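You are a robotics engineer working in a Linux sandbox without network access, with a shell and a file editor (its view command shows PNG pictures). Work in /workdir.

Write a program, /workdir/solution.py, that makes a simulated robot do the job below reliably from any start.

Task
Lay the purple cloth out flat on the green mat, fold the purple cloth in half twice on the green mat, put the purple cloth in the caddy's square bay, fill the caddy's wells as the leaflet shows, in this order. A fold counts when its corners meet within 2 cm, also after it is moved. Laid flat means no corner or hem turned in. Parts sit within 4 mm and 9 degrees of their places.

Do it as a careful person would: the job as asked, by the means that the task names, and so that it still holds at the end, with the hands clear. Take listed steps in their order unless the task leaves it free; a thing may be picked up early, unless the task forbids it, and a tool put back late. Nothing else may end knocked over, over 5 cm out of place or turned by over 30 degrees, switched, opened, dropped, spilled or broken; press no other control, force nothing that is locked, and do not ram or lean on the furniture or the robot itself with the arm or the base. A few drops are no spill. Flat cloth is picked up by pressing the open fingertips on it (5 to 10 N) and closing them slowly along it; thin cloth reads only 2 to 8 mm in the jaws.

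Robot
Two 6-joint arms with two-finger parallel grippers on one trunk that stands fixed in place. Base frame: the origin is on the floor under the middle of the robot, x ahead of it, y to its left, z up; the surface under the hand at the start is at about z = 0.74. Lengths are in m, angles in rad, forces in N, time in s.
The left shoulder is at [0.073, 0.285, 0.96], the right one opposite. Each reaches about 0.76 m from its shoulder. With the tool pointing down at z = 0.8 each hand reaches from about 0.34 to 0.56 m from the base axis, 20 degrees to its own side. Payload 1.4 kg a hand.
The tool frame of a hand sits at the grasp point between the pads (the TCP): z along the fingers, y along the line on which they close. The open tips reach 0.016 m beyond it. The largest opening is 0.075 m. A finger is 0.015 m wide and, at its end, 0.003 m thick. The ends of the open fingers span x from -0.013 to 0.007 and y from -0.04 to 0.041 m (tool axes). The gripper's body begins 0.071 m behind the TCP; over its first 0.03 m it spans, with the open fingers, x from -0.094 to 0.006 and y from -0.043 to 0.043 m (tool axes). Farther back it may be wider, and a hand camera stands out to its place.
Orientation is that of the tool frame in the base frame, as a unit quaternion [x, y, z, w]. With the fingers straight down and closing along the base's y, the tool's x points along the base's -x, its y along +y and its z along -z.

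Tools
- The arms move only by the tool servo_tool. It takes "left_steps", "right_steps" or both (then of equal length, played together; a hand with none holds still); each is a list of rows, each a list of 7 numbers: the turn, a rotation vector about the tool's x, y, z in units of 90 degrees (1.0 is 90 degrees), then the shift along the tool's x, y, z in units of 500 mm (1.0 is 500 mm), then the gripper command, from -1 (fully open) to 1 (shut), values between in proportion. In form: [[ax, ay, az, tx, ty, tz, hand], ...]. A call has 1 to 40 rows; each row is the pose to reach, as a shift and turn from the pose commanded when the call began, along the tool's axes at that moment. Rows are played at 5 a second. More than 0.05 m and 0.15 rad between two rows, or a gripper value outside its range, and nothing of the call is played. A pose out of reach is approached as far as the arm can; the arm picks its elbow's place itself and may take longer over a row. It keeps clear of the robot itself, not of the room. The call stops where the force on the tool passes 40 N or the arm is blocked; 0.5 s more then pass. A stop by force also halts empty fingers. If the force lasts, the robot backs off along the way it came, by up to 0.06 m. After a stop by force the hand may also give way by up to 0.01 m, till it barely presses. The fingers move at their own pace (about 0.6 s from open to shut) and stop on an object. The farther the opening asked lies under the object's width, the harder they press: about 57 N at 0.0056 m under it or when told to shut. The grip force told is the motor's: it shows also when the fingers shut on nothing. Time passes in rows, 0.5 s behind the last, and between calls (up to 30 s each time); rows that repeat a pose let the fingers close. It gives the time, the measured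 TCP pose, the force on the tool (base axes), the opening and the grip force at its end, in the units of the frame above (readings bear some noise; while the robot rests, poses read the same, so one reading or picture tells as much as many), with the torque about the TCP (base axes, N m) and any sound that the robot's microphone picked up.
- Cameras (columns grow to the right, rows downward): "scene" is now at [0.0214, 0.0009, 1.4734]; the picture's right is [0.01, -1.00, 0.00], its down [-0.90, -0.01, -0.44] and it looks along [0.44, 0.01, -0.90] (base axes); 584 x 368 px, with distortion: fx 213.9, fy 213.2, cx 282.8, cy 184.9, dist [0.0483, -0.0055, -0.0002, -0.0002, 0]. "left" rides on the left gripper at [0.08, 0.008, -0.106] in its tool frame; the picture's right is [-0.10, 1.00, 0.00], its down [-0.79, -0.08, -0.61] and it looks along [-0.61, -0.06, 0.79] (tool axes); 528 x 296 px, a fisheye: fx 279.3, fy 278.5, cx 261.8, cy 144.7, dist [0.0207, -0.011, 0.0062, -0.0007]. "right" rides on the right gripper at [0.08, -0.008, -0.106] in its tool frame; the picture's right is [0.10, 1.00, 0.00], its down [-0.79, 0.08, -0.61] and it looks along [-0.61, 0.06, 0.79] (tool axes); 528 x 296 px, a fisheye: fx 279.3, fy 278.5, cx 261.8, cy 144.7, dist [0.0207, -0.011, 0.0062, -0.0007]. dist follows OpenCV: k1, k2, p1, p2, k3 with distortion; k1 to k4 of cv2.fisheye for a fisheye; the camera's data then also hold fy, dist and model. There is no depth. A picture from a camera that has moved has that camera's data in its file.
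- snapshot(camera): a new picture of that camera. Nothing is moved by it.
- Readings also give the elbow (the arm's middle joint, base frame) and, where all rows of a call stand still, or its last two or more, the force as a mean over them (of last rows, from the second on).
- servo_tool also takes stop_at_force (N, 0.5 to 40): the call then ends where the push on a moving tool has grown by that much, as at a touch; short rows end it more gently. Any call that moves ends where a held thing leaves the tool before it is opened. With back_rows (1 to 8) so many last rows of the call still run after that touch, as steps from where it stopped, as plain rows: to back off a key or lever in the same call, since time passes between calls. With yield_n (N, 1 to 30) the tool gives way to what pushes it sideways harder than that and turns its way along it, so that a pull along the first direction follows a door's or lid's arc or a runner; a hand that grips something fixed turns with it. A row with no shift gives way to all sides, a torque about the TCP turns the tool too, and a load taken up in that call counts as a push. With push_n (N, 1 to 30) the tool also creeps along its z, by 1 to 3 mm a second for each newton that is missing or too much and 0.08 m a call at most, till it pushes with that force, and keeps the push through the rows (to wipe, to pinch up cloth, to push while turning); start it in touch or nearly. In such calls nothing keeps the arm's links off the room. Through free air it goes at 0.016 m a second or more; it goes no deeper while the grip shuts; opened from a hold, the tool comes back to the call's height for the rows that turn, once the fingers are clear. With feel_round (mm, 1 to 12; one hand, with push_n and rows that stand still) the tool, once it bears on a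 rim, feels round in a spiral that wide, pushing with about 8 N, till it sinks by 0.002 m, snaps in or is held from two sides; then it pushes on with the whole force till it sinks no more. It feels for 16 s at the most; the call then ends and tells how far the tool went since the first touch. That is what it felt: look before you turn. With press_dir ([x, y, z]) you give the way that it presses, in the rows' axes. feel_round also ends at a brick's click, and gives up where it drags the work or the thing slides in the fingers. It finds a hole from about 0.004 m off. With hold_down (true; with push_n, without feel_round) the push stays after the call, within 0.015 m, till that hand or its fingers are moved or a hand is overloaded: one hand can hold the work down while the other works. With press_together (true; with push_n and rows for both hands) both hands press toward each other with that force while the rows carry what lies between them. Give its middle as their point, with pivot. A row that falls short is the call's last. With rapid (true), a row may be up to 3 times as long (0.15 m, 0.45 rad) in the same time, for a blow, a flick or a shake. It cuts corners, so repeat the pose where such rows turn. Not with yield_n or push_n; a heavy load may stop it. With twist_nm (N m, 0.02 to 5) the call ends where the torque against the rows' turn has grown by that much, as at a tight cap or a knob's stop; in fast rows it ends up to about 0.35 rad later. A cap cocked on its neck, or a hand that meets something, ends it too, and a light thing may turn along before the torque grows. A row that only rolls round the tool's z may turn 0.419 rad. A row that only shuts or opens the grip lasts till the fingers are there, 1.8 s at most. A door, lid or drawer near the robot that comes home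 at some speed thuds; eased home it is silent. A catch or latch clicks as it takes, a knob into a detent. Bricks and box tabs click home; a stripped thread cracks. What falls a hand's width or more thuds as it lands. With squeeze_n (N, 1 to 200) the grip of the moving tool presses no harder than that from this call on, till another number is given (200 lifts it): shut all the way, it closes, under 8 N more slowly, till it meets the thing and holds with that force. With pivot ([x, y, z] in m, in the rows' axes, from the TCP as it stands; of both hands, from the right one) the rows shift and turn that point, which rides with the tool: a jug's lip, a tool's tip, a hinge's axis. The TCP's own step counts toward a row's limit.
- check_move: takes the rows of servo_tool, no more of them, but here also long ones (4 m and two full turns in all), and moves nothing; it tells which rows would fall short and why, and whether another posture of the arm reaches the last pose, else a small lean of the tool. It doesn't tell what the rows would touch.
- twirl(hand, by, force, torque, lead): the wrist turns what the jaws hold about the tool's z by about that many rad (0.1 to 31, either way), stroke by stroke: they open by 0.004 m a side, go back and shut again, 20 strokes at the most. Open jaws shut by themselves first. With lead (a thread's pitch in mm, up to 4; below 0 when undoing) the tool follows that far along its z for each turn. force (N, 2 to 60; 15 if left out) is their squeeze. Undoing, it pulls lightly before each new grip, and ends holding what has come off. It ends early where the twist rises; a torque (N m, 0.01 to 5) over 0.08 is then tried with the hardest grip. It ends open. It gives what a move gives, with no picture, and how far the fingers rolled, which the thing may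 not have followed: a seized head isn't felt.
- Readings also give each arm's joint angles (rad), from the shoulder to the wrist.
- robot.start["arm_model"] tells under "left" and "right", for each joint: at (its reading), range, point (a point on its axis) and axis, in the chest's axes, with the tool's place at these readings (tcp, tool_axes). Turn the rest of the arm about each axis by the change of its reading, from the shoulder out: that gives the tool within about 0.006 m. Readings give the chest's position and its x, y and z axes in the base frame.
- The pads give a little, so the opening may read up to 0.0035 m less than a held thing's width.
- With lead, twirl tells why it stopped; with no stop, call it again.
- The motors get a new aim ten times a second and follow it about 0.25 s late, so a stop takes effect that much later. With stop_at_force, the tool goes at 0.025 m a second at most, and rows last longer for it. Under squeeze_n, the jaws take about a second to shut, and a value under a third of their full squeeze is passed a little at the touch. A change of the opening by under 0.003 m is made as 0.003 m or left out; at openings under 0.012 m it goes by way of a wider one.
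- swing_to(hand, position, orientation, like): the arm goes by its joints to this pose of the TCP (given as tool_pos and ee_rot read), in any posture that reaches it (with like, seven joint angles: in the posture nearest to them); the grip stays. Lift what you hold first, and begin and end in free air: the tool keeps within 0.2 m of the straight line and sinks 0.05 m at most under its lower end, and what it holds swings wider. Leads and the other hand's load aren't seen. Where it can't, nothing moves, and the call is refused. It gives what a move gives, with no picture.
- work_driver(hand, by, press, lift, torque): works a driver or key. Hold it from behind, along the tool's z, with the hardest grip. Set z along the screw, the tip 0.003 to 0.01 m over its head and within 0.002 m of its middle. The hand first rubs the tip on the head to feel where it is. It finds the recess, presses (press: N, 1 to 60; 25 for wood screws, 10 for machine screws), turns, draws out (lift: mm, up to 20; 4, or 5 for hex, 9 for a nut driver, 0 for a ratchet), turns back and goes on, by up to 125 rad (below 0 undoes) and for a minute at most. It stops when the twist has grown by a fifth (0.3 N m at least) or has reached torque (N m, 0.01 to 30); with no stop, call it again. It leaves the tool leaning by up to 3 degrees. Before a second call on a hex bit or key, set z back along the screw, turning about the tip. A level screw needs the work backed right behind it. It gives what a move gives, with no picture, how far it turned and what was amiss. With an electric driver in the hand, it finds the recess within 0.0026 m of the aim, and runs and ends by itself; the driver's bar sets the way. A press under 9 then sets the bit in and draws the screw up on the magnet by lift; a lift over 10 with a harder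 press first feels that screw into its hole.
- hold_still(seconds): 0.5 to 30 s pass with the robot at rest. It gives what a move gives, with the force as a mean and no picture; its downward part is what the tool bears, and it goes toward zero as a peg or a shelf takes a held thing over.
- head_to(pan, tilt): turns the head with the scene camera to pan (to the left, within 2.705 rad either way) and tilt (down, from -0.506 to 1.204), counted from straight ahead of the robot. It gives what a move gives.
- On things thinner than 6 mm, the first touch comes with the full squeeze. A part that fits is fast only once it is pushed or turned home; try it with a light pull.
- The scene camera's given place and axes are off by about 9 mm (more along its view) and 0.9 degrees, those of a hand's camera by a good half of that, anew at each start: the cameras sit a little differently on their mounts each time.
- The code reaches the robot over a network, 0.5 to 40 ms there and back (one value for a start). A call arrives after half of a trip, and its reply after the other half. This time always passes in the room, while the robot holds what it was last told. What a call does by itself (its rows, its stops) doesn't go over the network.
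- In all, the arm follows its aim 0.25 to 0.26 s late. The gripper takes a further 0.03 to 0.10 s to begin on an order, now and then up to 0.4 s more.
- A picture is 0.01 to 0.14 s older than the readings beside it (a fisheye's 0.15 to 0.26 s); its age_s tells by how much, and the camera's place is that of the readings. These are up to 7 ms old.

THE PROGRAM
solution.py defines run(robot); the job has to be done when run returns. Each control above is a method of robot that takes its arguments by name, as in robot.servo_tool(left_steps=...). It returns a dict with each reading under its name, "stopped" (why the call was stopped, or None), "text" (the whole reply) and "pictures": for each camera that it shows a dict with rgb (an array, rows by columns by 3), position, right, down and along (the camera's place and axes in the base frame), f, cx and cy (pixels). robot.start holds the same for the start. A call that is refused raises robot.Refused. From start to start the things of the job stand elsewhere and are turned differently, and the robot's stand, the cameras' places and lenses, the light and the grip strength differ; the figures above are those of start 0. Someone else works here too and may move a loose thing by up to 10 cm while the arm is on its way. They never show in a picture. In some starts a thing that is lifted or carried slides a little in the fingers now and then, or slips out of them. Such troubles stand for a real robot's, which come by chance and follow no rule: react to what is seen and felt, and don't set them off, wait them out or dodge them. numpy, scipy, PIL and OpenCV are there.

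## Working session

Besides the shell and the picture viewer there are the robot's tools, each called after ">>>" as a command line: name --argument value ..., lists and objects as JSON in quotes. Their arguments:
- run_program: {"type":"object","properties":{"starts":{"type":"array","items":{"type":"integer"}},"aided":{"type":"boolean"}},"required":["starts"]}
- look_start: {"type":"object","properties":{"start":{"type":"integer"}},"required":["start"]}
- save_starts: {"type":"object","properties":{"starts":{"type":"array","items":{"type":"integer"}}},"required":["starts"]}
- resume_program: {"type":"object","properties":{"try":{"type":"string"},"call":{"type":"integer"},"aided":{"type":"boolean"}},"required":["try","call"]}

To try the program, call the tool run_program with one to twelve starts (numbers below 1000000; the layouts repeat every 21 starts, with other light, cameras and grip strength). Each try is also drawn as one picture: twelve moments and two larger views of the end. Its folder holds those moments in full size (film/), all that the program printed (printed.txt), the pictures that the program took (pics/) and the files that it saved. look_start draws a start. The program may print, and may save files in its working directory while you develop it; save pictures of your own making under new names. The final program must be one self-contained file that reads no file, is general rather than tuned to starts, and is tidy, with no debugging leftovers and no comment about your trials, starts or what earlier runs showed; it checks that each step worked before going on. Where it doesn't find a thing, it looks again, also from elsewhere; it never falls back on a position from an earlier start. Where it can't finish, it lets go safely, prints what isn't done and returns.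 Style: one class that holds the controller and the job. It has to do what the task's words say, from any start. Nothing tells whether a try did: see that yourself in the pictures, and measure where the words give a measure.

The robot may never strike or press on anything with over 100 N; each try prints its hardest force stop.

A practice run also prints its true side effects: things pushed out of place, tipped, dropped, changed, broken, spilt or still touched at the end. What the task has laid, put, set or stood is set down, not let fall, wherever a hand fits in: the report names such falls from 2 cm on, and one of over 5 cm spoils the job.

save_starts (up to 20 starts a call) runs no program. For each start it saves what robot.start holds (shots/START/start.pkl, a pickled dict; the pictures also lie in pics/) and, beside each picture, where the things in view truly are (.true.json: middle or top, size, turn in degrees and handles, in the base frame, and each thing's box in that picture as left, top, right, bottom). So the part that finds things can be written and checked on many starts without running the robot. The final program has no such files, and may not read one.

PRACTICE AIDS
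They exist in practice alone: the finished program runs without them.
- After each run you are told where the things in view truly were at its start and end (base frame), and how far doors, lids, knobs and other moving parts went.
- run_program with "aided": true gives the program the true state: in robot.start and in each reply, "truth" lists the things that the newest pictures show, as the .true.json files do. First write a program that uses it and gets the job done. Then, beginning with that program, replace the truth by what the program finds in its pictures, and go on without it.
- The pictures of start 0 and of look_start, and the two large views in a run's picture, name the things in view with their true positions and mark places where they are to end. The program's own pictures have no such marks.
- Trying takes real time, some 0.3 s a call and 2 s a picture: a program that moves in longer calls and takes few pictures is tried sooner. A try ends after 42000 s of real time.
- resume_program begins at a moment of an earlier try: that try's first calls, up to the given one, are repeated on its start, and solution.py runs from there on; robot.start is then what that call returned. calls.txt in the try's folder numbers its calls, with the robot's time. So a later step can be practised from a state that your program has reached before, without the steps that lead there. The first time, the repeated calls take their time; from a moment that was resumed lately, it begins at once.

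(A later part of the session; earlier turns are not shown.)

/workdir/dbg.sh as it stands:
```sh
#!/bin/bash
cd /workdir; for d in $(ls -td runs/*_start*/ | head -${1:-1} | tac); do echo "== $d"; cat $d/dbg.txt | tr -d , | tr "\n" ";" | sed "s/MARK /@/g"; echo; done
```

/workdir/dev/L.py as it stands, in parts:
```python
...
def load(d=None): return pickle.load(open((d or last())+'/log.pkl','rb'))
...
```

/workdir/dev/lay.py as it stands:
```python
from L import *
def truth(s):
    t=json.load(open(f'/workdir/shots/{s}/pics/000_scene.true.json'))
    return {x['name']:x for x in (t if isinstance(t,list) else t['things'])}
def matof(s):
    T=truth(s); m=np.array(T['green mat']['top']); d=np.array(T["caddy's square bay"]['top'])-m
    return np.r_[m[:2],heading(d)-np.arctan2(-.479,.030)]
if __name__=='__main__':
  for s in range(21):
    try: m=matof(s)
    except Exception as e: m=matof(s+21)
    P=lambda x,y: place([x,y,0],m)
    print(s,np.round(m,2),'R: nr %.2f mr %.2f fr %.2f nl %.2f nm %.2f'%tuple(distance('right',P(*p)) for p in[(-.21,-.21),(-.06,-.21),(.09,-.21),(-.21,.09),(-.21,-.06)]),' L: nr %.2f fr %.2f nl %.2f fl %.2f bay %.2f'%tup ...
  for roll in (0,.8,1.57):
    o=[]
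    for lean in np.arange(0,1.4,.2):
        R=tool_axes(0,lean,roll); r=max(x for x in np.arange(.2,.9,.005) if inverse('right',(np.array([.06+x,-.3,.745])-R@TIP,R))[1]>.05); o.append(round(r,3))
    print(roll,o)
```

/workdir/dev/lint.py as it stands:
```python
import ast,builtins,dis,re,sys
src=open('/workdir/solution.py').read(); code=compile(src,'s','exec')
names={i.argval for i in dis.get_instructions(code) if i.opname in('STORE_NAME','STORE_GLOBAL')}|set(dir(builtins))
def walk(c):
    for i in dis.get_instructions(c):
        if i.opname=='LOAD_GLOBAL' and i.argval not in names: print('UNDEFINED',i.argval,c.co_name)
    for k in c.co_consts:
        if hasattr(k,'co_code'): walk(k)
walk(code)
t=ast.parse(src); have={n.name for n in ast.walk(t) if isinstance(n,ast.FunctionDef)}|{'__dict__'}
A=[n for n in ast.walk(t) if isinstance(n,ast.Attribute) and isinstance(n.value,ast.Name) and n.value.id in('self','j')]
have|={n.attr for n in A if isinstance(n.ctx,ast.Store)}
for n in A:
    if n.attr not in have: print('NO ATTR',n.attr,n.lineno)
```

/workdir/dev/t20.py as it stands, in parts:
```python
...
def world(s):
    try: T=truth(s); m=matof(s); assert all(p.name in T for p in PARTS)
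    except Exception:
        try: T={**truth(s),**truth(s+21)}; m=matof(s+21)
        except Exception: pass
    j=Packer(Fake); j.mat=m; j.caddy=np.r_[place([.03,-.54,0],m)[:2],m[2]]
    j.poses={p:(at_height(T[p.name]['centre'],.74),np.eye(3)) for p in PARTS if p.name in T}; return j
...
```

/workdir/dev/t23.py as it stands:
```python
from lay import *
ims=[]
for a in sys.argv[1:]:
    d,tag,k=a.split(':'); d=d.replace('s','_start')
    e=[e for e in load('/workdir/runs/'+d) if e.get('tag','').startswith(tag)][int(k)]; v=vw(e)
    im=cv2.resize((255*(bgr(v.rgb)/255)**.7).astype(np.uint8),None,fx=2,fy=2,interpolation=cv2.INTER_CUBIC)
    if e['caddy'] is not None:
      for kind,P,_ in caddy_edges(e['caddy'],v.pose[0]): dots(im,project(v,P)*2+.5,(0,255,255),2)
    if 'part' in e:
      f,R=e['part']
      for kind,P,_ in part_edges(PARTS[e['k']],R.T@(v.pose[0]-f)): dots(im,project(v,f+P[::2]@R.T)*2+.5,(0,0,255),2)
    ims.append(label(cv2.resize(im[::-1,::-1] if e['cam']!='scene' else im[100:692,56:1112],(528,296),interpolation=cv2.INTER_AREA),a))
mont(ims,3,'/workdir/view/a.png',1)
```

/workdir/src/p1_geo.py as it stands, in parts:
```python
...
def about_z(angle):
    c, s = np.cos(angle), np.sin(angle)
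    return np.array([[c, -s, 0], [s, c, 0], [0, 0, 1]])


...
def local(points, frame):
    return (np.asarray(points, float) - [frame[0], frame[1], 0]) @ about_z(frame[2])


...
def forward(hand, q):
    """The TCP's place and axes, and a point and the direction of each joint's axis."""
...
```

>>> run_program --starts '[19,9,10,8]' --aided true

```text
start 19: the program ran to its end; ended at 289 s after 169 calls; force stops 0; side effects: none; picture: runs/073_start19/film.png
truly, at the start (base frame, m): purple cloth middle [0.477, 0.059, 0.749], its own corners [[0.584, 0.065, 0.762], [0.306, -0.009, 0.766], [0.357, 0.016, 0.748], [0.594, 0.184, 0.743]], 43% lying open; green mat top [0.352, 0.326, 0.741], turned -55.0 degrees; caddy's square bay top [0.651, -0.049, 0.745], turned -55.0 degrees; wax tin middle [0.549, -0.165, 0.76], turned -64.0 degrees; chrome paste tin middle [0.569, -0.356, 0.76], turned 127.0 degrees; alloy polish bottle middle [0.506, -0.255, 0.782], turned -2.0 degrees; touch-up paint bottle middle [0.423, -0.13, 0.77], turned 67.0 degrees; visor spray bottle middle [0.578, -0.227, 0.785], turned 84.0 degrees; saddle soap bottle middle [0.474, -0.201, 0.78], turned 53.0 degrees; spoke brush middle [0.474, -0.079, 0.777], turned 132.0 degrees
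truly, at the end (base frame, m):

start 9: the program ran to its end; ended at 525 s after 336 calls; force stops 0; side effects: none; picture: runs/073_start9/film.png
truly, at the start (base frame, m): purple cloth middle [0.444, 0.077, 0.749], its own corners [[0.552, 0.077, 0.762], [0.27, 0.02, 0.766], [0.322, 0.042, 0.748], [0.568, 0.195, 0.743]], 43% lying open; green mat top [0.335, 0.351, 0.741], turned -58.0 degrees; caddy's square bay top [0.612, -0.041, 0.745], turned -58.0 degrees; wax tin middle [0.456, -0.142, 0.76], turned 160.0 degrees; chrome paste tin middle [0.543, -0.28, 0.76], turned -63.0 degrees; alloy polish bottle middle [0.486, -0.214, 0.782], turned 154.0 degrees; touch-up paint bottle middle [0.546, -0.206, 0.77], turned -146.0 degrees; visor spray bottle middle [0.487, -0.337, 0.785], turned -43.0 degrees; saddle soap bottle middle [0.374, -0.101, 0.78], turned -163.0 degrees; spoke brush middle [0.415, -0.217, 0.777], turned 168.0 degrees
truly, at the end (base frame, m):

start 10: the program ran to its end; ended at 1213 s after 798 calls; force stops 1, the hardest at 59 N; side effects: none; picture: runs/073_start10/film.png
truly, at the start (base frame, m): purple cloth middle [0.482, 0.069, 0.749], its own corners [[0.571, 0.008, 0.762], [0.306, 0.12, 0.766], [0.362, 0.109, 0.748], [0.652, 0.096, 0.743]], 43% lying open; green mat top [0.548, 0.356, 0.741], turned -93.0 degrees; caddy's square bay top [0.554, -0.123, 0.745], turned -93.0 degrees; wax tin middle [0.314, -0.125, 0.76], turned -27.0 degrees; chrome paste tin middle [0.35, -0.248, 0.76], turned -39.0 degrees; alloy polish bottle middle [0.312, -0.05, 0.782], turned 32.0 degrees; touch-up paint bottle middle [0.354, -0.328, 0.77], turned 153.0 degrees; visor spray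 bottle middle [0.404, -0.327, 0.785], turned -62.0 degrees; saddle soap bottle middle [0.417, -0.05, 0.78], turned 150.0 degrees; spoke brush middle [0.394, -0.154, 0.777], turned 117.0 degrees; caddy middle [0.551, -0.184, 0.755], turned -93.0 degrees; polishing kit leaflet middle [0.779, -0.16, 0.873], turned -96.0 degrees
truly, at the end (base frame, m):

start 8: the program ran to its end; ended at 958 s after 666 calls; force stops 1, the hardest at 40 N; side effects: none; picture: runs/073_start8/film.png
truly, at the start (base frame, m): purple cloth middle [0.429, 0.107, 0.749], its own corners [[0.517, 0.046, 0.762], [0.253, 0.159, 0.766], [0.308, 0.148, 0.748], [0.598, 0.133, 0.743]], 43% lying open; green mat top [0.495, 0.394, 0.741], turned -93.0 degrees; caddy's square bay top [0.5, -0.085, 0.745], turned -93.0 degrees; wax tin middle [0.306, -0.125, 0.76], turned 164.0 degrees; chrome paste tin middle [0.352, -0.001, 0.76], turned 111.0 degrees; alloy polish bottle middle [0.244, -0.031, 0.782], turned 36.0 degrees; touch-up paint bottle middle [0.243, -0.194, 0.77], turned -21.0 degrees; visor spray bottle middle [0.348, -0.193, 0.785], turned 21.0 degrees; saddle soap bottle middle [0.261, -0.256, 0.78], turned -136.0 degrees; spoke brush middle [0.338, -0.313, 0.777], turned -81.0 degrees; caddy middle [0.496, -0.146, 0.755], turned -93.0 degrees
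truly, at the end (base frame, m):
```

```bash
cd /workdir && ./dbg.sh 4 | sed 's/;#/\n#/g' | cut -c1-250 | uniq
```

```text
== runs/073_start19/
cad (-2 -0 7);(-2 1 4);@cal 27 t 41;
#wax t q41;
#wax t q31;l0.7 h24;H65;n95(-0 -1);7;3;1;c39/73 OK;
#slide (-34);cad (-2 1 4);(-2 0 3);cad (-2 -1 -0);(-3 0 -4);CADDY (-25 2) 3deg;
#chrom q16;l0.8 h25;H75;n62(-4 -2);13;8;-1;c45/83 OK;
#alloy q37;the hand has no way to move the alloy polish bottle;
#alloy q40;the hand has no way to move the alloy polish bottle;
#alloy q37;the hand has no way to move the alloy polish bottle;
#alloy q39;the hand has no way to move the alloy polish bottle;
#alloy q37;the hand has no way to move the alloy polish bottle;
#alloy q39;the hand has no way to move the alloy polish bottle;
#alloy q40;the hand has no way to move the alloy polish bottle;EXC Trouble('the alloy polish bottle could not be put into its well') ['experiment:1915' 'fill_wells:1791'];@end 162 t 278;
== runs/073_start9/
cad (0 -1 6);(-2 2 3);@cal 27 t 40;
#wax t q10;l0.5 h24;H75;n87(0 0);11;3;-1;c47/58 OK;
#chrom q54;
#chrom q37;l0.7 h26;H65;n70(-1 -0);11;4;-1;c37/74 OK;
#slide (-18);cad (-2 2 3);(-2 1 3);cad (1 -1 18);(-1 1 11);CADDY (-14 1) 1deg;
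#alloy q38;l1.0 h74;H75;n21(2 1);12;-0;-1;c46/65 OK;
#touch q23;l0.5 h25;H65;n64(1 1);12;5;-2;c35/80 OK;
#spoke q11;l0.7 h37;H85;n53(-0 0);16;5;0;c40/69 OK;
#visor q16;l0.9 h48;H95;n38(-0 1);18;4;1;c54/74 OK;
#slide (-64);cad (-1 1 11);(-2 -0 11);cad (-1 -0 10);(-1 1 11);CADDY (-18 -0) 3deg;
#saddl q23;l1.0 h70;H115;n21(4 2);10;2;1;c57/78 OK;the saddle soap bottle does not stand in its well;MOVED saddl (372 -72) 0;WRONG saddl (39 -11) U;
#slide (-52);cad (-1 1 11);(-2 1 15);cad (-9 7 -14);(-11 6 -29);MOVED saddl (-18 -9) 0;WRONG saddl (27 -7) U;CADDY (-28 -2) 4deg;
#saddl q55;the hand has no way to move the saddle soap bottle;WRONG saddl (27 -7) U;
#saddl q54;the hand has no way to move the saddle soap bottle;WRONG saddl (40 -13) U;
#saddl q52;the hand has no way to move the saddle soap bottle;WRONG saddl (27 -7) U;
#saddl q54L;the hand has no way to stand the saddle soap bottle up;WRONG saddl (27 -7) U;
#saddl q54;the hand has no way to move the saddle soap bottle;WRONG saddl (27 -7) U;
#saddl q56;the saddle soap bottle is not where it was seen;WRONG saddl (-363 777) L;the right hand cannot look at [0.37 0.59 0.74];WRONG saddl (-363 777) L;the right hand cannot look at [0.37 0.59 0.74];EXC Trouble('the saddle soap bottle could not b
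== runs/073_start8/
cad (-0 -3 3);(-1 -0 6);WRONG alloy (-22 -1) U;@cal 27 t 42;WRONG alloy (-22 -5) U;
#wax t q16;l0.2 h24;H105;n82(0 -1);10;5;-1;c51/68 OK;WRONG alloy (-22 -1) U;
#chrom q20;l0.2 h23;H65;n61(-0 -1);17;18F12;18F8;n59(-0 -1);11;5;-1;c44/62 OK;WRONG alloy (-22 -5) U;
#alloy q49;
#alloy q41;l0.1 h40;DROP;MOVED alloy (6 -5) 0;WRONG alloy (-8 3) L;
#alloy q40;l0.1 h40;H65;n13(-14 -2);21;21;n15(-16 -1);20;20;n13(-12 -1);21;21;n8(-15 -1);24;23;n15(-14 -1);21;21;n12(-10 -2);22;22;the alloy polish bottle did not go into its well;MOVED alloy (-2 -4) 0;WRONG alloy (-10 3) L;
#alloy q42;l0.1 h40;H65;n12(-13 -2);22;22;n8(-13 -2);24;23;n11(-21 -2);21;20;n12(-15 -2);19;19;n12(-13 -1);21F8;21;n11(-13 -2);21;21;the alloy polish bottle did not go into its well;WRONG alloy (-9 2) L;
#alloy q43;l0.1 h41;H65;n13(-10 -4);26;26;n11(-15 -1);20;20;n15(-11 -1);21;20;n11(-15 -1);19;18;n14(-13 -1);21;20;n14(-13 -2);19;18;the alloy polish bottle did not go into its well;MOVED alloy (-3 -4) 0;WRONG alloy (-10 2) L;
#alloy q44;l0.1 h40;H65;n10(-16 -2);22;21;n10(-12 -2);25;24;n18(-12 -2);22F8;22;n11(-12 -2);22;21;n10(-15 -4);25;25;n15(-14 -2);19F8;19;the alloy polish bottle did not go into its well;MOVED alloy (-4 -5) 0;WRONG alloy (-7 -1) L;
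#alloy q46;l0.1 h41;H65;n11(-13 -2);21;21;n13(-11 -1);21;20;n11(-10 -1);23;22;n9(-7 -1);22;22;n12(-24 -1);19;19;n13(-12 -2);19;19;the alloy polish bottle did not go into its well;MOVED alloy (-3 -4) 0;WRONG alloy (-8 -1) L;
#alloy q44;l0.1 h41;H65;n13(-12 -2);22;21;n12(-11 -2);24F9;24;n9(-14 -3);24F8;25;n10(-21 -3);23;23;n13(-15 -2);22;21;n14(-15 -2);18;18;the alloy polish bottle did not go into its well;MOVED alloy (-0 -5) 0;WRONG alloy (-8 0) L;
#alloy q44;l0.0 h41;H65;n12(-6 -10);30;30;n5(-19 -1);24;24;n17(-7 -9);33;32;n5(-20 -1);23;23;n13(-7 -9);31;32;n8(-9 -0);21;21;the alloy polish bottle did not go into its well;MOVED alloy (-3 -4) 0;WRONG alloy (-9 0) L;
#alloy q50;!598  r:meet the robot's ;!599 1r force on tool passe;l0.0 h39;H65;n15(22 16);29;29;n8(9 21);24;23;n20(23 19);30;29;n6(11 21);25;24;n15(22 17);32;32;n6(12 21);21;22;the alloy polish bottle did not go into its well;EXC Trouble('the alloy po
== runs/073_start10/
cad (-1 -1 6);(-3 -0 14);WRONG alloy (-15 2) U;@cal 27 t 41;WRONG alloy (-15 2) U;
#wax t q18;l0.2 h24;H95;n68(2 -1);10;4;1;c48/65 OK;MOVED alloy (-1 4) 0;WRONG alloy (-17 2) U;
#chrom q21;l0.2 h25;H65;n58(1 -1);9;2;1;c44/60 OK;WRONG alloy (-13 2) U;
#alloy q25;l0.3 h25;DROP;WRONG alloy (-3 3) L;
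#alloy q39;l0.3 h23;H95;n32(-1 1);19;12;1;-0;c41/66 OK;
#touch q30;l0.2 h25;DROP;MOVED touch (16 28) 90;MOVED visor (5 -6) 0;
#spoke q23;l0.2 h25;DROP;
#touch q29L;!170 1r force on tool passe;the fingers missed the touch-up paint bottle;
#spoke q24;l0.2 h24;H65;n32(0 0);12;5;-1;c42/63 OK;
#touch q25L;l0.4 h7;MOVED touch (-32 336) 83;MOVED visor (12 -4) 0;
#touch q36L;l0.0 h4;MOVED touch (-7 -42) 90;
#touch q31L;l0.7 h6;MOVED touch (21 -146) 0;
#touch q24;l0.2 h25;H55;n36(-0 -0);17;16F10;4;-1;c43/66 OK;
#visor q31;l0.2 h24;DROP;MOVED visor (-3 4) 75;
#saddl q31;l0.3 h25;DROP;MOVED saddl (-4 -2) 0;
#visor q44L;l0.0 h5;MOVED visor (-75 194) 90;
#saddl q31;l0.3 h24;H105;n21(-2 1);11;4;-1;c50/65 OK;cad (-23 -0 7);(-23 -0 7);
#visor q23L;l0.6 h9;MOVED visor (11 93) 0;
#visor q29;l0.2 h23;H95;n26(-13 1);17;14;13;n16(-26 1);21;21;n17(-21 -0);21;21;n16(-26 -1);24;24;n17(-22 1);20;20;n17(-22 0);21;21;the visor spray bottle did not go into its well;MOVED visor (-4 -2) 0;
#visor q29;l0.2 h23;H95;n18(-22 1);23;23;n17(-22 -0);22;22;n14(-23 0);19;19;n17(-30 -0);20;20;n16(-23 0);21;21;n11(-23 2);16;12;12;the visor spray bottle did not go into its well;MOVED visor (-3 -4) 0;
#visor q31;l0.2 h25;H95;n21(-22 2);18;18;n15(-25 1);20;20;n13(-16 2);18;14F8;15;n20(-23 1);18;15;16;n24(-16 2);14;11;11;n18(-25 0);19;19;the visor spray bottle did not go into its well;
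#visor q30;l0.2 h25;H95;n22(-22 -1);25;25;n11(-24 0);20;20;n16(-26 0);20;20;n16(-19 1);15;13;13;n17(-20 1);21F9;21;n16(-23 1);21;21;the visor spray bottle did not go into its well;MOVED visor (-5 -1) 0;
#visor q31;l0.2 h23;H95;n22(-23 0);18;15F8;15;n18(-18 0);20;20;n16(-22 1);19;18;n18(-29 0);21;21;n16(-14 1);15;13;13;n14(-18 1);19;19;the visor spray bottle did not go into its well;MOVED visor (-5 -1) 0;
#visor q30;l0.2 h23;H95;n26(-24 2);15;6;4;c70/71 BAD (15 -3 3) 28;the visor spray bottle does not stand in its well;EXC Trouble('the visor spray bottle could not be put into its well') ['experiment:1915' 'fill_wells:1791'];@end 791 t 1202;
```

```bash
cd /workdir/dev && cat > t40.py <<'E'
from t20 import *
A=np.load('/workdir/runs/073_start9/lag.npy'); m=world(9).mat
for r in A:
    p=local(r[17:20],m)
    if r[0]<0 and p[2]<.81 and abs(p[1]+.555)<.03 and abs(r[13])>.9: print(int(r[1]),np.round(p*1e3).astype(int),np.round(r[14:17]),np.round((forward('right',r[2:8])[0]-r[17:20])@about_z(m[2])*1e3).astype(int))
E
python3 t40.py; python3 t23.py 073s8:XLalloy:0 073s8:XLchrom:0 073s10:XS:-7
```

```text
7 [ -63 -553  796] [0. 1. 1.] [ 0 -2 -7]
1 [ -66 -554  791] [ 3.  1. -1.] [ 2 -2  6]
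1 [ -65 -553  797] [-4. -1.  0.] [ 0  0 -5]
1 [ -63 -553  795] [-8. -3.  1.] [-1 -1 -5]
3 [ -65 -553  773] [ 1. -0.  1.] [ -4   0 -11]
7 [ -73 -554  771] [ 8.  4. -2.] [-16  -3   6]
4 [ -83 -555  776] [ 8.  3. -1.] [-24  -2   3]
4 [ -85 -554  777] [ 9.  4. -2.] [-29   0  -2]
4 [ -87 -554  776] [ 7.  3. -0.] [-33   1  -6]
4 [ -87 -554  776] [8. 3. 2.] [-37   2 -10]
2 [ -84 -554  776] [-7. -3.  0.] [ 0 -2 -4]
7 [ -81 -554  789] [0. 1. 1.] [-2 -2 -7]
1 [ -78 -555  794] [-8. -3.  0.] [-1 -3 -5]
3 [ -81 -555  767] [-0. -0. -0.] [-2 -2 -6]
18 [-145 -557  772] [ 2.  1. -1.] [-4 -3  5]
1 [-140 -557  774] [-4. -2.  1.] [-1  1 -6]
7 [ -93 -559  792] [-6. -2.  0.] [ 1  0 -6]
1 [ -95 -561  789] [ 3.  1. -1.] [ 1 -2  8]
1 [ -96 -561  794] [-5. -1. -1.] [ 4 -3 11]
3 [ -96 -561  772] [ 1. -1.  1.] [ -4  -1 -10]
15 [-117 -566  777] [ 6.  4. -2.] [-36  -2  -1]
4 [-169 -566  775] [1. 1. 0.] [-22  -1  -4]
1 [-166 -566  775] [-4. -2.  1.] [ 1  1 -4]
```

View /workdir/view/a.png

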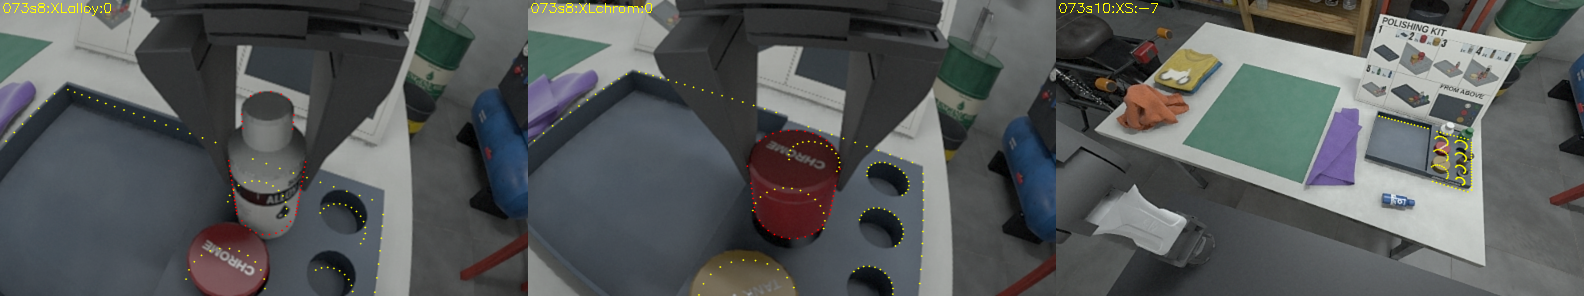

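```bash
cd /workdir && wc -l src/* && cat mk.sh && cat src/p0_head.py src/p1_geo.py
```

```text
    91 src/p0_head.py
   245 src/p1_geo.py
   393 src/p2_vis.py
   347 src/p3_ctl.py
    85 src/p3z_world.py
   350 src/p4_cloth.py
   285 src/p5_parts.py
  1796 total
#!/bin/bash
# usage: mk.sh [experiment file]
cd /workdir
if [ -n "$1" ]; then cat src/p*.py dev/devtools.py "$@" > solution.py; else cat src/p*.py src/tail.py > solution.py; fi
python3 -m py_compile solution.py
python3 dev/lint.py
"""Lay the purple cloth flat, fold it twice, stow it in the caddy and fill the caddy's wells.

The green mat anchors the frame in which everything is measured. Each hand picture is
registered on the edges of the mat and the caddy, and these registrations keep a model of
each arm's errors up to date, so that all goals can be given as true poses.
"""
from collections import namedtuple
from contextlib import suppress
from functools import lru_cache
from itertools import combinations, product
from types import SimpleNamespace

import cv2
import numpy as np
from scipy.optimize import least_squares
from scipy.spatial.distance import cdist
from scipy.spatial.transform import Rotation

# ---- The robot -------------------------------------------------------------------------
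SIDE = {"left": 1, "right": -1}
JOINT_RANGE = np.array([[-2.583, 3.019], [-1.536, 2.059], [0.035, 3.054],
                        [-1.536, 1.536], [0.035, 3.107], [-2.059, 2.059]])
JOINT_LAG = np.array([0.005, 0.016, 0.012, 0.007, 0.007, 0.006])
MOST_ROLL = 1.92
UPPER_ARM, FOREARM, WRIST_DROP = 0.264, np.array([0.245, 0.0, 0.06]), 0.074
WRIST_TO_TCP = np.array([0.0439, 0.0, 0.1663])
DOWN = np.diag([-1.0, 1.0, -1.0])
UP = np.array([0.0, 0.0, 1.0])
FULL_OPENING = 0.075
TIP = np.array([0.0, 0.0, 0.016])
# Outline of the finger on the +y side as the hand camera sees it; y counts from its pad.
FINGER = np.array([[0.0082, 0.0221, -0.0532], [0.0072, 0.0071, -0.0141], [0.0054, 0.0033, 0.016],
                   [0.0046, 0.0007, 0.016], [-0.0052, 0.0006, 0.016], [-0.0166, 0.0003, 0.0004],
                   [-0.0393, 0.0008, -0.0276]])
# Balls round the wrist, the gripper, its camera and its fingers: place in the tool frame and radius.
HAND_BALLS = np.array([[-0.045, 0, -0.167, 0.055], [-0.042, 0, -0.068, 0.08], [0.082, 0, -0.118, 0.04], [-0.017, 0, -0.003, 0.052]])
SHOULDER_PLATE = ([-1, -0.42, 0.8], [0.146, 0.42, 0.845])
# Spread of an arm's errors: joint zeros, sag of joints 2 to 5, base place and tilt, tool place and tilt.
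ARM_SPREAD = np.array([0.02, 0.03, 0.03, 0.04, 0.04, 0.04, 0.003, 0.003, 0.015, 0.015,
                       0.02, 0.02, 0.01, 0.012, 0.015, 0.02, 0.002, 0.002, 0.003, 0.007, 0.007, 0.007])

# ---- The things of the job -------------------------------------------------------------
TABLE_Z, MAT_Z, MAT_HALF = 0.74, 0.741, 0.22
# The caddy's own frame: x away from the robot, y from the wells towards the square bay.
CADDY_HALF = np.array([0.0965, 0.1575])
BAY_MIDDLE, BAY_HALF, BAY_Z, WALL_Z = np.array([0.0, 0.061]), 0.0925, 0.745, 0.77
BLOCK_Z, WELL_Z = 0.766, 0.746
WELLS = np.array([[-0.060, -0.0665, 0.026], [0.002, -0.0665, 0.023], [0.060, -0.0665, 0.020],
                  [-0.068, -0.1265, 0.012], [-0.027, -0.1265, 0.014], [0.018, -0.1265, 0.016],
                  [0.066, -0.1265, 0.018]])
# The hands keep out of the room behind the caddy, where the leaflet leans.
LEAFLET_ROOM = ([0.135, -0.3, 0], [1, 0.3, 1.02])
# The parts in the leaflet's order. For shares of the height, `profile` gives the share of the radius, `band` the
# edges of a label, and `looks` the logarithms of red and blue over green and the brightness beside the table's.
Part = namedtuple("Part", "name step well radius height profile band looks")
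TIN = (0, 0.91), (0.04, 0.97), (0.72, 0.97), (0.74, 1), (0.96, 1), (1, 0.94)
BOTTLE = (0, 0.9), (0.02, 1), (0.72, 1), (0.82, 0.58), (0.98, 0.58), (1, 0.52)
BRUSH = (0, 0.88), (0.02, 1), (0.6, 1), (0.62, 0.93), (0.74, 0.86), (0.98, 0.98), (1, 0.9)
PARTS = (
    Part("chrome paste tin", 1, 1, 0.022, 0.040, TIN, (), ((0.4, 0.7, 0, 0.22), (0.7, 0.8, 0, 0.22), (1, 0.75, 0.03, 0.5))),
    Part("wax tin", 1, 0, 0.025, 0.040, TIN, (), ((0.4, 0.17, -0.4, 0.28), (0.7, 0.17, -0.45, 0.28), (1, 0.17, -0.35, 0.62))),
    Part("alloy polish bottle", 2, 2, 0.019, 0.085, BOTTLE, (0.46, 0.6),
         ((0.12, 0, -0.02, 0.55), (0.36, 0, -0.02, 0.67), (0.53, 0, -0.02, 0.34), (0.68, 0, 0, 0.75), (0.9, 0, 0, 0.85), (1, 0, 0, 1.3))),
    Part("spoke brush", 3, 4, 0.013, 0.075, BRUSH, (0.61, 0.74),
         ((0.15, 0.22, -0.36, 0.33), (0.48, 0.22, -0.36, 0.36), (0.88, 0.04, -0.03, 0.2), (1, 0.06, -0.04, 0.34))),
    Part("touch-up paint bottle", 3, 3, 0.011, 0.060, BOTTLE, (0.44, 0.7),
         ((0.15, 0, -0.03, 0.22), (0.56, 0, 0, 0.55), (0.85, 0, 0, 0.2), (1, 0, 0, 0.33))),
    Part("saddle soap bottle", 4, 6, 0.017, 0.080, BOTTLE, (0.24, 0.41),
         ((0.12, -0.3, -0.22, 0.27), (0.32, -0.05, -0.05, 0.5), (0.52, -0.4, -0.28, 0.3), (0.68, -0.4, -0.28, 0.32),
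          (0.9, -0.48, -0.32, 0.3), (1, -0.4, -0.26, 0.52))),
    Part("visor spray bottle", 4, 5, 0.015, 0.090, BOTTLE, (0.24, 0.4),
         ((0.12, -0.22, 0.33, 0.3), (0.32, -0.03, 0.05, 0.55), (0.52, -0.28, 0.42, 0.36), (0.68, -0.3, 0.44, 0.37),
          (0.9, -0.4, 0.52, 0.33), (1, -0.3, 0.46, 0.54))))
CLOTH_SIDE, CLOTH_Z, STACK_Z, RAISED_Z = 0.30, 0.745, 0.755, 0.763
HIGH = 0.805
# A part is tilted by this angle as it enters its well.
DIP = 0.13
# The least x at which an upright hand can pinch a hem beside the robot's shoulder plate.
NEAREST_CORNER = 0.228
# In a bite at the cloth's edge, the outer fingertip comes down this far beside it.
OUTSIDE = 0.011
# The soft arm is led this far into the cloth, so that the outer fingertip slides and the inner one stays.
LEAD = 0.012
CORNER_BITE = {"left": 0.022, "right": 0.028}
# A corner of the cloth's outline as seen from `eye`; `share` tells how much of a disc round it is cloth.
Corner = namedtuple("Corner", "point outward share eye")


class Trouble(Exception):
    """A step did not work out."""


# ---- Geometry --------------------------------------------------------------------------
def turn(vector):
    return Rotation.from_rotvec(vector).as_matrix()


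def turn_of(matrix):
    return Rotation.from_matrix(matrix).as_rotvec()


def about_x(angle):
    c, s = np.cos(angle), np.sin(angle)
    return np.array([[1, 0, 0], [0, c, -s], [0, s, c]])


def about_y(angle):
    c, s = np.cos(angle), np.sin(angle)
    return np.array([[c, 0, s], [0, 1, 0], [-s, 0, c]])


def about_z(angle):
    c, s = np.cos(angle), np.sin(angle)
    return np.array([[c, -s, 0], [s, c, 0], [0, 0, 1]])


def unit(vector):
    return vector / (np.linalg.norm(vector, axis=-1, keepdims=True) + 1e-12)


def wrap(angle, period=2 * np.pi):
    return (angle + period / 2) % period - period / 2


def heading(vector):
    return np.arctan2(vector[1], vector[0])


def towards(angle):
    return np.array([np.cos(angle), np.sin(angle), 0.0])


def at_height(point, z):
    return np.array([point[0], point[1], z])


def place(points, frame):
    """Points given in a frame (x, y, yaw) on the table, in the base frame."""
    return np.asarray(points, float) @ about_z(frame[2]).T + [frame[0], frame[1], 0]


def local(points, frame):
    return (np.asarray(points, float) - [frame[0], frame[1], 0]) @ about_z(frame[2])


def hem_frame(corners):
    """The frame at the middle of a hem, with y from its right to its left corner."""
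    return np.r_[(corners["left"] + corners["right"])[:2] / 2, heading(corners["left"] - corners["right"]) - np.pi / 2]


def hem_spot(hand, offset, facing):
    """The spot that lies at `offset` from a hem's corner, as seen from the hem's middle (x into the cloth)."""
    x, y, _ = offset @ about_z(facing)
    return np.array([x, y + SIDE[hand] * CLOTH_SIDE / 2, 0])


def tool_axes(facing, lean=0.0, roll=0.0):
    """Fingers down, rolled about the vertical, then leaning their tips towards `facing`."""
    return about_z(facing) @ about_y(-lean) @ about_z(roll) @ DOWN


def jaw_axes(closing, tilt=0.0, lean=0.0, flipped=False):
    """Fingers down and closing along the heading `closing`, their tips tilted that way and leaning across it."""
    return about_z(closing - np.pi / 2) @ about_x(tilt) @ about_y(-lean) @ about_z(np.pi * flipped) @ DOWN


def holding_pose(foot, height, facing, lean):
    """The fingertips' pose with the pads round an upright part, this high over its foot."""
    axes = tool_axes(facing, lean)
    return foot + height * UP + axes @ [0.003, 0, 0.01], axes


def between(start, end, share):
    return (start[0] + share * (end[0] - start[0]),
            start[1] @ turn(share * turn_of(start[1].T @ end[1])))


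def stride(start, end, length, angle):
    """How many steps of this length and this angle lie between two poses."""
    return max(np.linalg.norm(end[0] - start[0]) / length, np.linalg.norm(turn_of(start[1].T @ end[1])) / angle)


def gap_to_robot(pose):
    """How far the hand, with its TCP at this pose, stays from the robot's shoulders and their plate."""
    balls = pose[0] + HAND_BALLS[:, :3] @ pose[1].T
    shoulders = np.sqrt((balls[:, 0] - 0.06) ** 2 + (np.abs(balls[:, 1]) - 0.3) ** 2 + np.maximum(balls[:, 2] - 0.96, 0) ** 2) - 0.052
    return (np.minimum(gap_to_box(balls, *SHOULDER_PLATE), shoulders) - HAND_BALLS[:, 3]).min()


def arm_base(hand):
    return np.array([0.06, 0.3 * SIDE[hand], 0.96])


def bearing(hand, point):
    return heading(np.asarray(point)[:2] - arm_base(hand)[:2])


def distance(hand, point):
    return np.linalg.norm(np.asarray(point)[:2] - arm_base(hand)[:2])


def better_flipped(hand, *stations):
    """Whether the hand rolls less over these (point, closing heading) pairs when it is turned half round."""
    rolls = np.unwrap([closing - np.pi / 2 - bearing(hand, point) for point, closing in stations])
    return abs(wrap((rolls.min() + rolls.max()) / 2)) > np.pi / 2


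def forward(hand, q):
    """The TCP's place and axes, and a point and the direction of each joint's axis."""
    side, base = SIDE[hand], arm_base(hand)
    axes = about_z(-side * q[0])
    point = base + axes @ [0.02, 0, 0]
    joints = [(base, -side * UP), (point, axes[:, 1])]
    axes = axes @ about_y(q[1])
    point = point + axes @ [0, 0, UPPER_ARM]
    joints.append((point, axes[:, 1]))
    axes = axes @ about_y(q[2] - np.pi / 2)
    point = point + axes @ FOREARM
    joints.append((point, axes[:, 1]))
    axes = axes @ about_y(q[3] - np.pi / 2)
    point = point - WRIST_DROP * axes[:, 2]
    joints.append((point, side * axes[:, 0]))
    axes = axes @ about_x(side * (q[4] - np.pi / 2))
    joints.append((point, side * axes[:, 2]))
    axes = axes @ about_z(side * q[5]) @ DOWN
    return point + axes @ WRIST_TO_TCP, axes, joints


def inverse(hand, pose):
    """Joint angles for a pose, and how far (rad) they stay inside the arm's reach."""
    side, forearm = SIDE[hand], np.linalg.norm(FOREARM)
    wrist = pose[0] - pose[1] @ WRIST_TO_TCP - arm_base(hand)
    swing = heading(wrist)
    m = about_z(-swing) @ pose[1] @ DOWN
    pitch, yaw, roll = np.arctan2(m[0, 2], m[2, 2]), np.arcsin(-m[1, 2]), np.arctan2(m[1, 0], m[1, 1])
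    out = np.hypot(wrist[0], wrist[1]) - 0.02 + WRIST_DROP * np.sin(pitch)
    up = wrist[2] + WRIST_DROP * np.cos(pitch)
    span = np.hypot(out, up)
    bend = np.arccos(np.clip((span ** 2 - UPPER_ARM ** 2 - forearm ** 2) / (2 * UPPER_ARM * forearm), -1, 1))
    shoulder = np.arctan2(out, up) - np.arctan2(forearm * np.sin(bend), UPPER_ARM + forearm * np.cos(bend))
    elbow = bend + np.arctan2(FOREARM[2], FOREARM[0])
    q = np.array([-side * swing, shoulder, elbow, pitch + np.pi - shoulder - elbow,
                  side * yaw + np.pi / 2, side * roll])
    return q, min((q - JOINT_RANGE[:, 0]).min(), (JOINT_RANGE[:, 1] - q).min(),
                  10 * (UPPER_ARM + forearm - span), 10 * gap_to_robot(pose))


def true_pose(hand, q, errors, slopes=False):
    """Where the tool truly is at these readings; with `slopes` also the derivative by `errors`."""
    point, axes, joints = forward(hand, q)
    masses = [(1.2, (joints[1][0] + joints[2][0]) / 2), (1.0, (joints[2][0] + joints[3][0]) / 2),
              (0.4, joints[4][0]), (0.9, point + axes @ [-0.04, 0, -0.11])]
    load = np.zeros(6)
    for j in range(1, 5):
        lever = sum(mass * (middle - joints[j][0]) for mass, middle in masses[j - 1:])
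        load[j] = 9.8 * (lever[0] * joints[j][1][1] - lever[1] * joints[j][1][0])
    point, axes, joints = forward(hand, q + errors[:6] + load * np.r_[0, errors[6:10], 0])
    tilt, base = turn(errors[13:16]), arm_base(hand)
    pose = (base + errors[10:13] + tilt @ (point + axes @ errors[16:19] - base),
            tilt @ axes @ turn(errors[19:22]))
    if not slopes:
        return pose
    by_joint = np.array([np.r_[np.cross(axis, point - origin), axis] for origin, axis in joints]).T
    by_tilt = np.array([np.r_[np.cross(axis, point - base), axis] for axis in np.eye(3)]).T
    return pose, np.c_[by_joint, (by_joint * load)[:, 1:5], np.eye(6)[:, :3], by_tilt,
                       np.kron(np.eye(2), axes)]


def camera_on_tool(hand, shift):
    side = SIDE[hand]
    axes = Rotation.from_matrix(np.array([[-0.097 * side, 0.9953, 0.0], [-0.7877, -0.0768 * side, -0.6113],
                                          [-0.6084, -0.0593 * side, 0.7914]]).T).as_matrix()
    return np.array([0.0794, 0.0083 * side, -0.1055]) + shift[:3], turn(shift[3:]) @ axes


def compose(outer, inner):
    return outer[0] + outer[1] @ inner[0], outer[1] @ inner[1]


def nudged(pose, change):
    return pose[0] + change[:3], turn(change[3:6]) @ pose[1]


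def outline(corners, step, closed=True, trim=0.0):
    """Points along a polygon's sides, and the sides' directions there."""
    corners = np.asarray(corners, float)
    points, directions = [], []
    for a, b in zip(corners, np.roll(corners, -1, 0) if closed else corners[1:]):
        length = np.linalg.norm(b - a) - 2 * trim
        count = max(1, int(length / step))
        points.append(a + (trim + (np.arange(count)[:, None] + 0.5) / count * length) * unit(b - a))
        directions.append(np.tile(unit(b - a), (count, 1)))
    return np.concatenate(points), np.concatenate(directions)



@lru_cache(maxsize=64)
def hand_points(opening):
    """Points on the fingers, and on the rest of the hand with its camera, counted from the fingertips."""
    finger = outline(np.r_[FINGER, [[-0.06, 0.015, -0.06]]], 0.005)[0] + [0, opening / 2, 0]
    body = [outline([[x, -0.048, z], [x, 0.048, z], [back, 0.048, z], [back, -0.048, z]], 0.012)[0]
            for x, back, z in ((0.008, -0.094, -0.069), (-0.025, -0.06, -0.069), (0.01, -0.094, -0.1),
                               (0.01, -0.09, -0.135), (0, -0.085, -0.17), (0, -0.085, -0.21))]
    eye, lens = camera_on_tool("right", np.zeros(6))
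    body += [outline([[-0.024, -0.022, z], [0.024, -0.022, z], [0.024, 0.022, z], [-0.024, 0.022, z]], 0.01)[0] @ lens.T + eye
             for z in (0.0, -0.015, -0.03)]
    return np.r_[finger, finger * [1, -1, 1]] - TIP, np.concatenate(body) - TIP


def gap_to_box(points, low, high):
    beyond = np.maximum(low - points, points - high)
    return np.linalg.norm(np.maximum(beyond, 0), axis=-1) + np.minimum(beyond.max(-1), 0)


def gap_to_part(points, part, pose):
    offset = (points - pose[0]) @ pose[1]
    spots = np.stack([np.hypot(offset[..., 0], offset[..., 1]), offset[..., 2]], -1)
    return np.minimum(gap_to_box(spots, [-1, 0], [part.radius, 0.78 * part.height]),
                      gap_to_box(spots, [-1, 0], [part.radius * part.profile[-2][1], part.height]))


def lying_axes(angle):
    """The axes of a part that has fallen over towards this heading."""
    return about_z(angle) @ about_y(np.pi / 2)


def spot_under(part, pose):
    """The spot under a part's middle on which it rests."""
    return pose[0] + part.height / 2 * pose[1][:, 2] * [1, 1, 0] - part.radius * (1 - pose[1][2, 2]) * UP


def arm_points(hand, q):
    """Points along the middle of an arm, from the shoulder to the fingertips and the camera."""
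    point, axes, joints = forward(hand, q)
    chain = [joint[0] for joint in joints[1:5]] + [point + axes @ spot for spot in ([-0.044, 0, -0.085], [0.08, 0, -0.11], TIP)]
    return outline(chain, 0.015, closed=False)[0]
```

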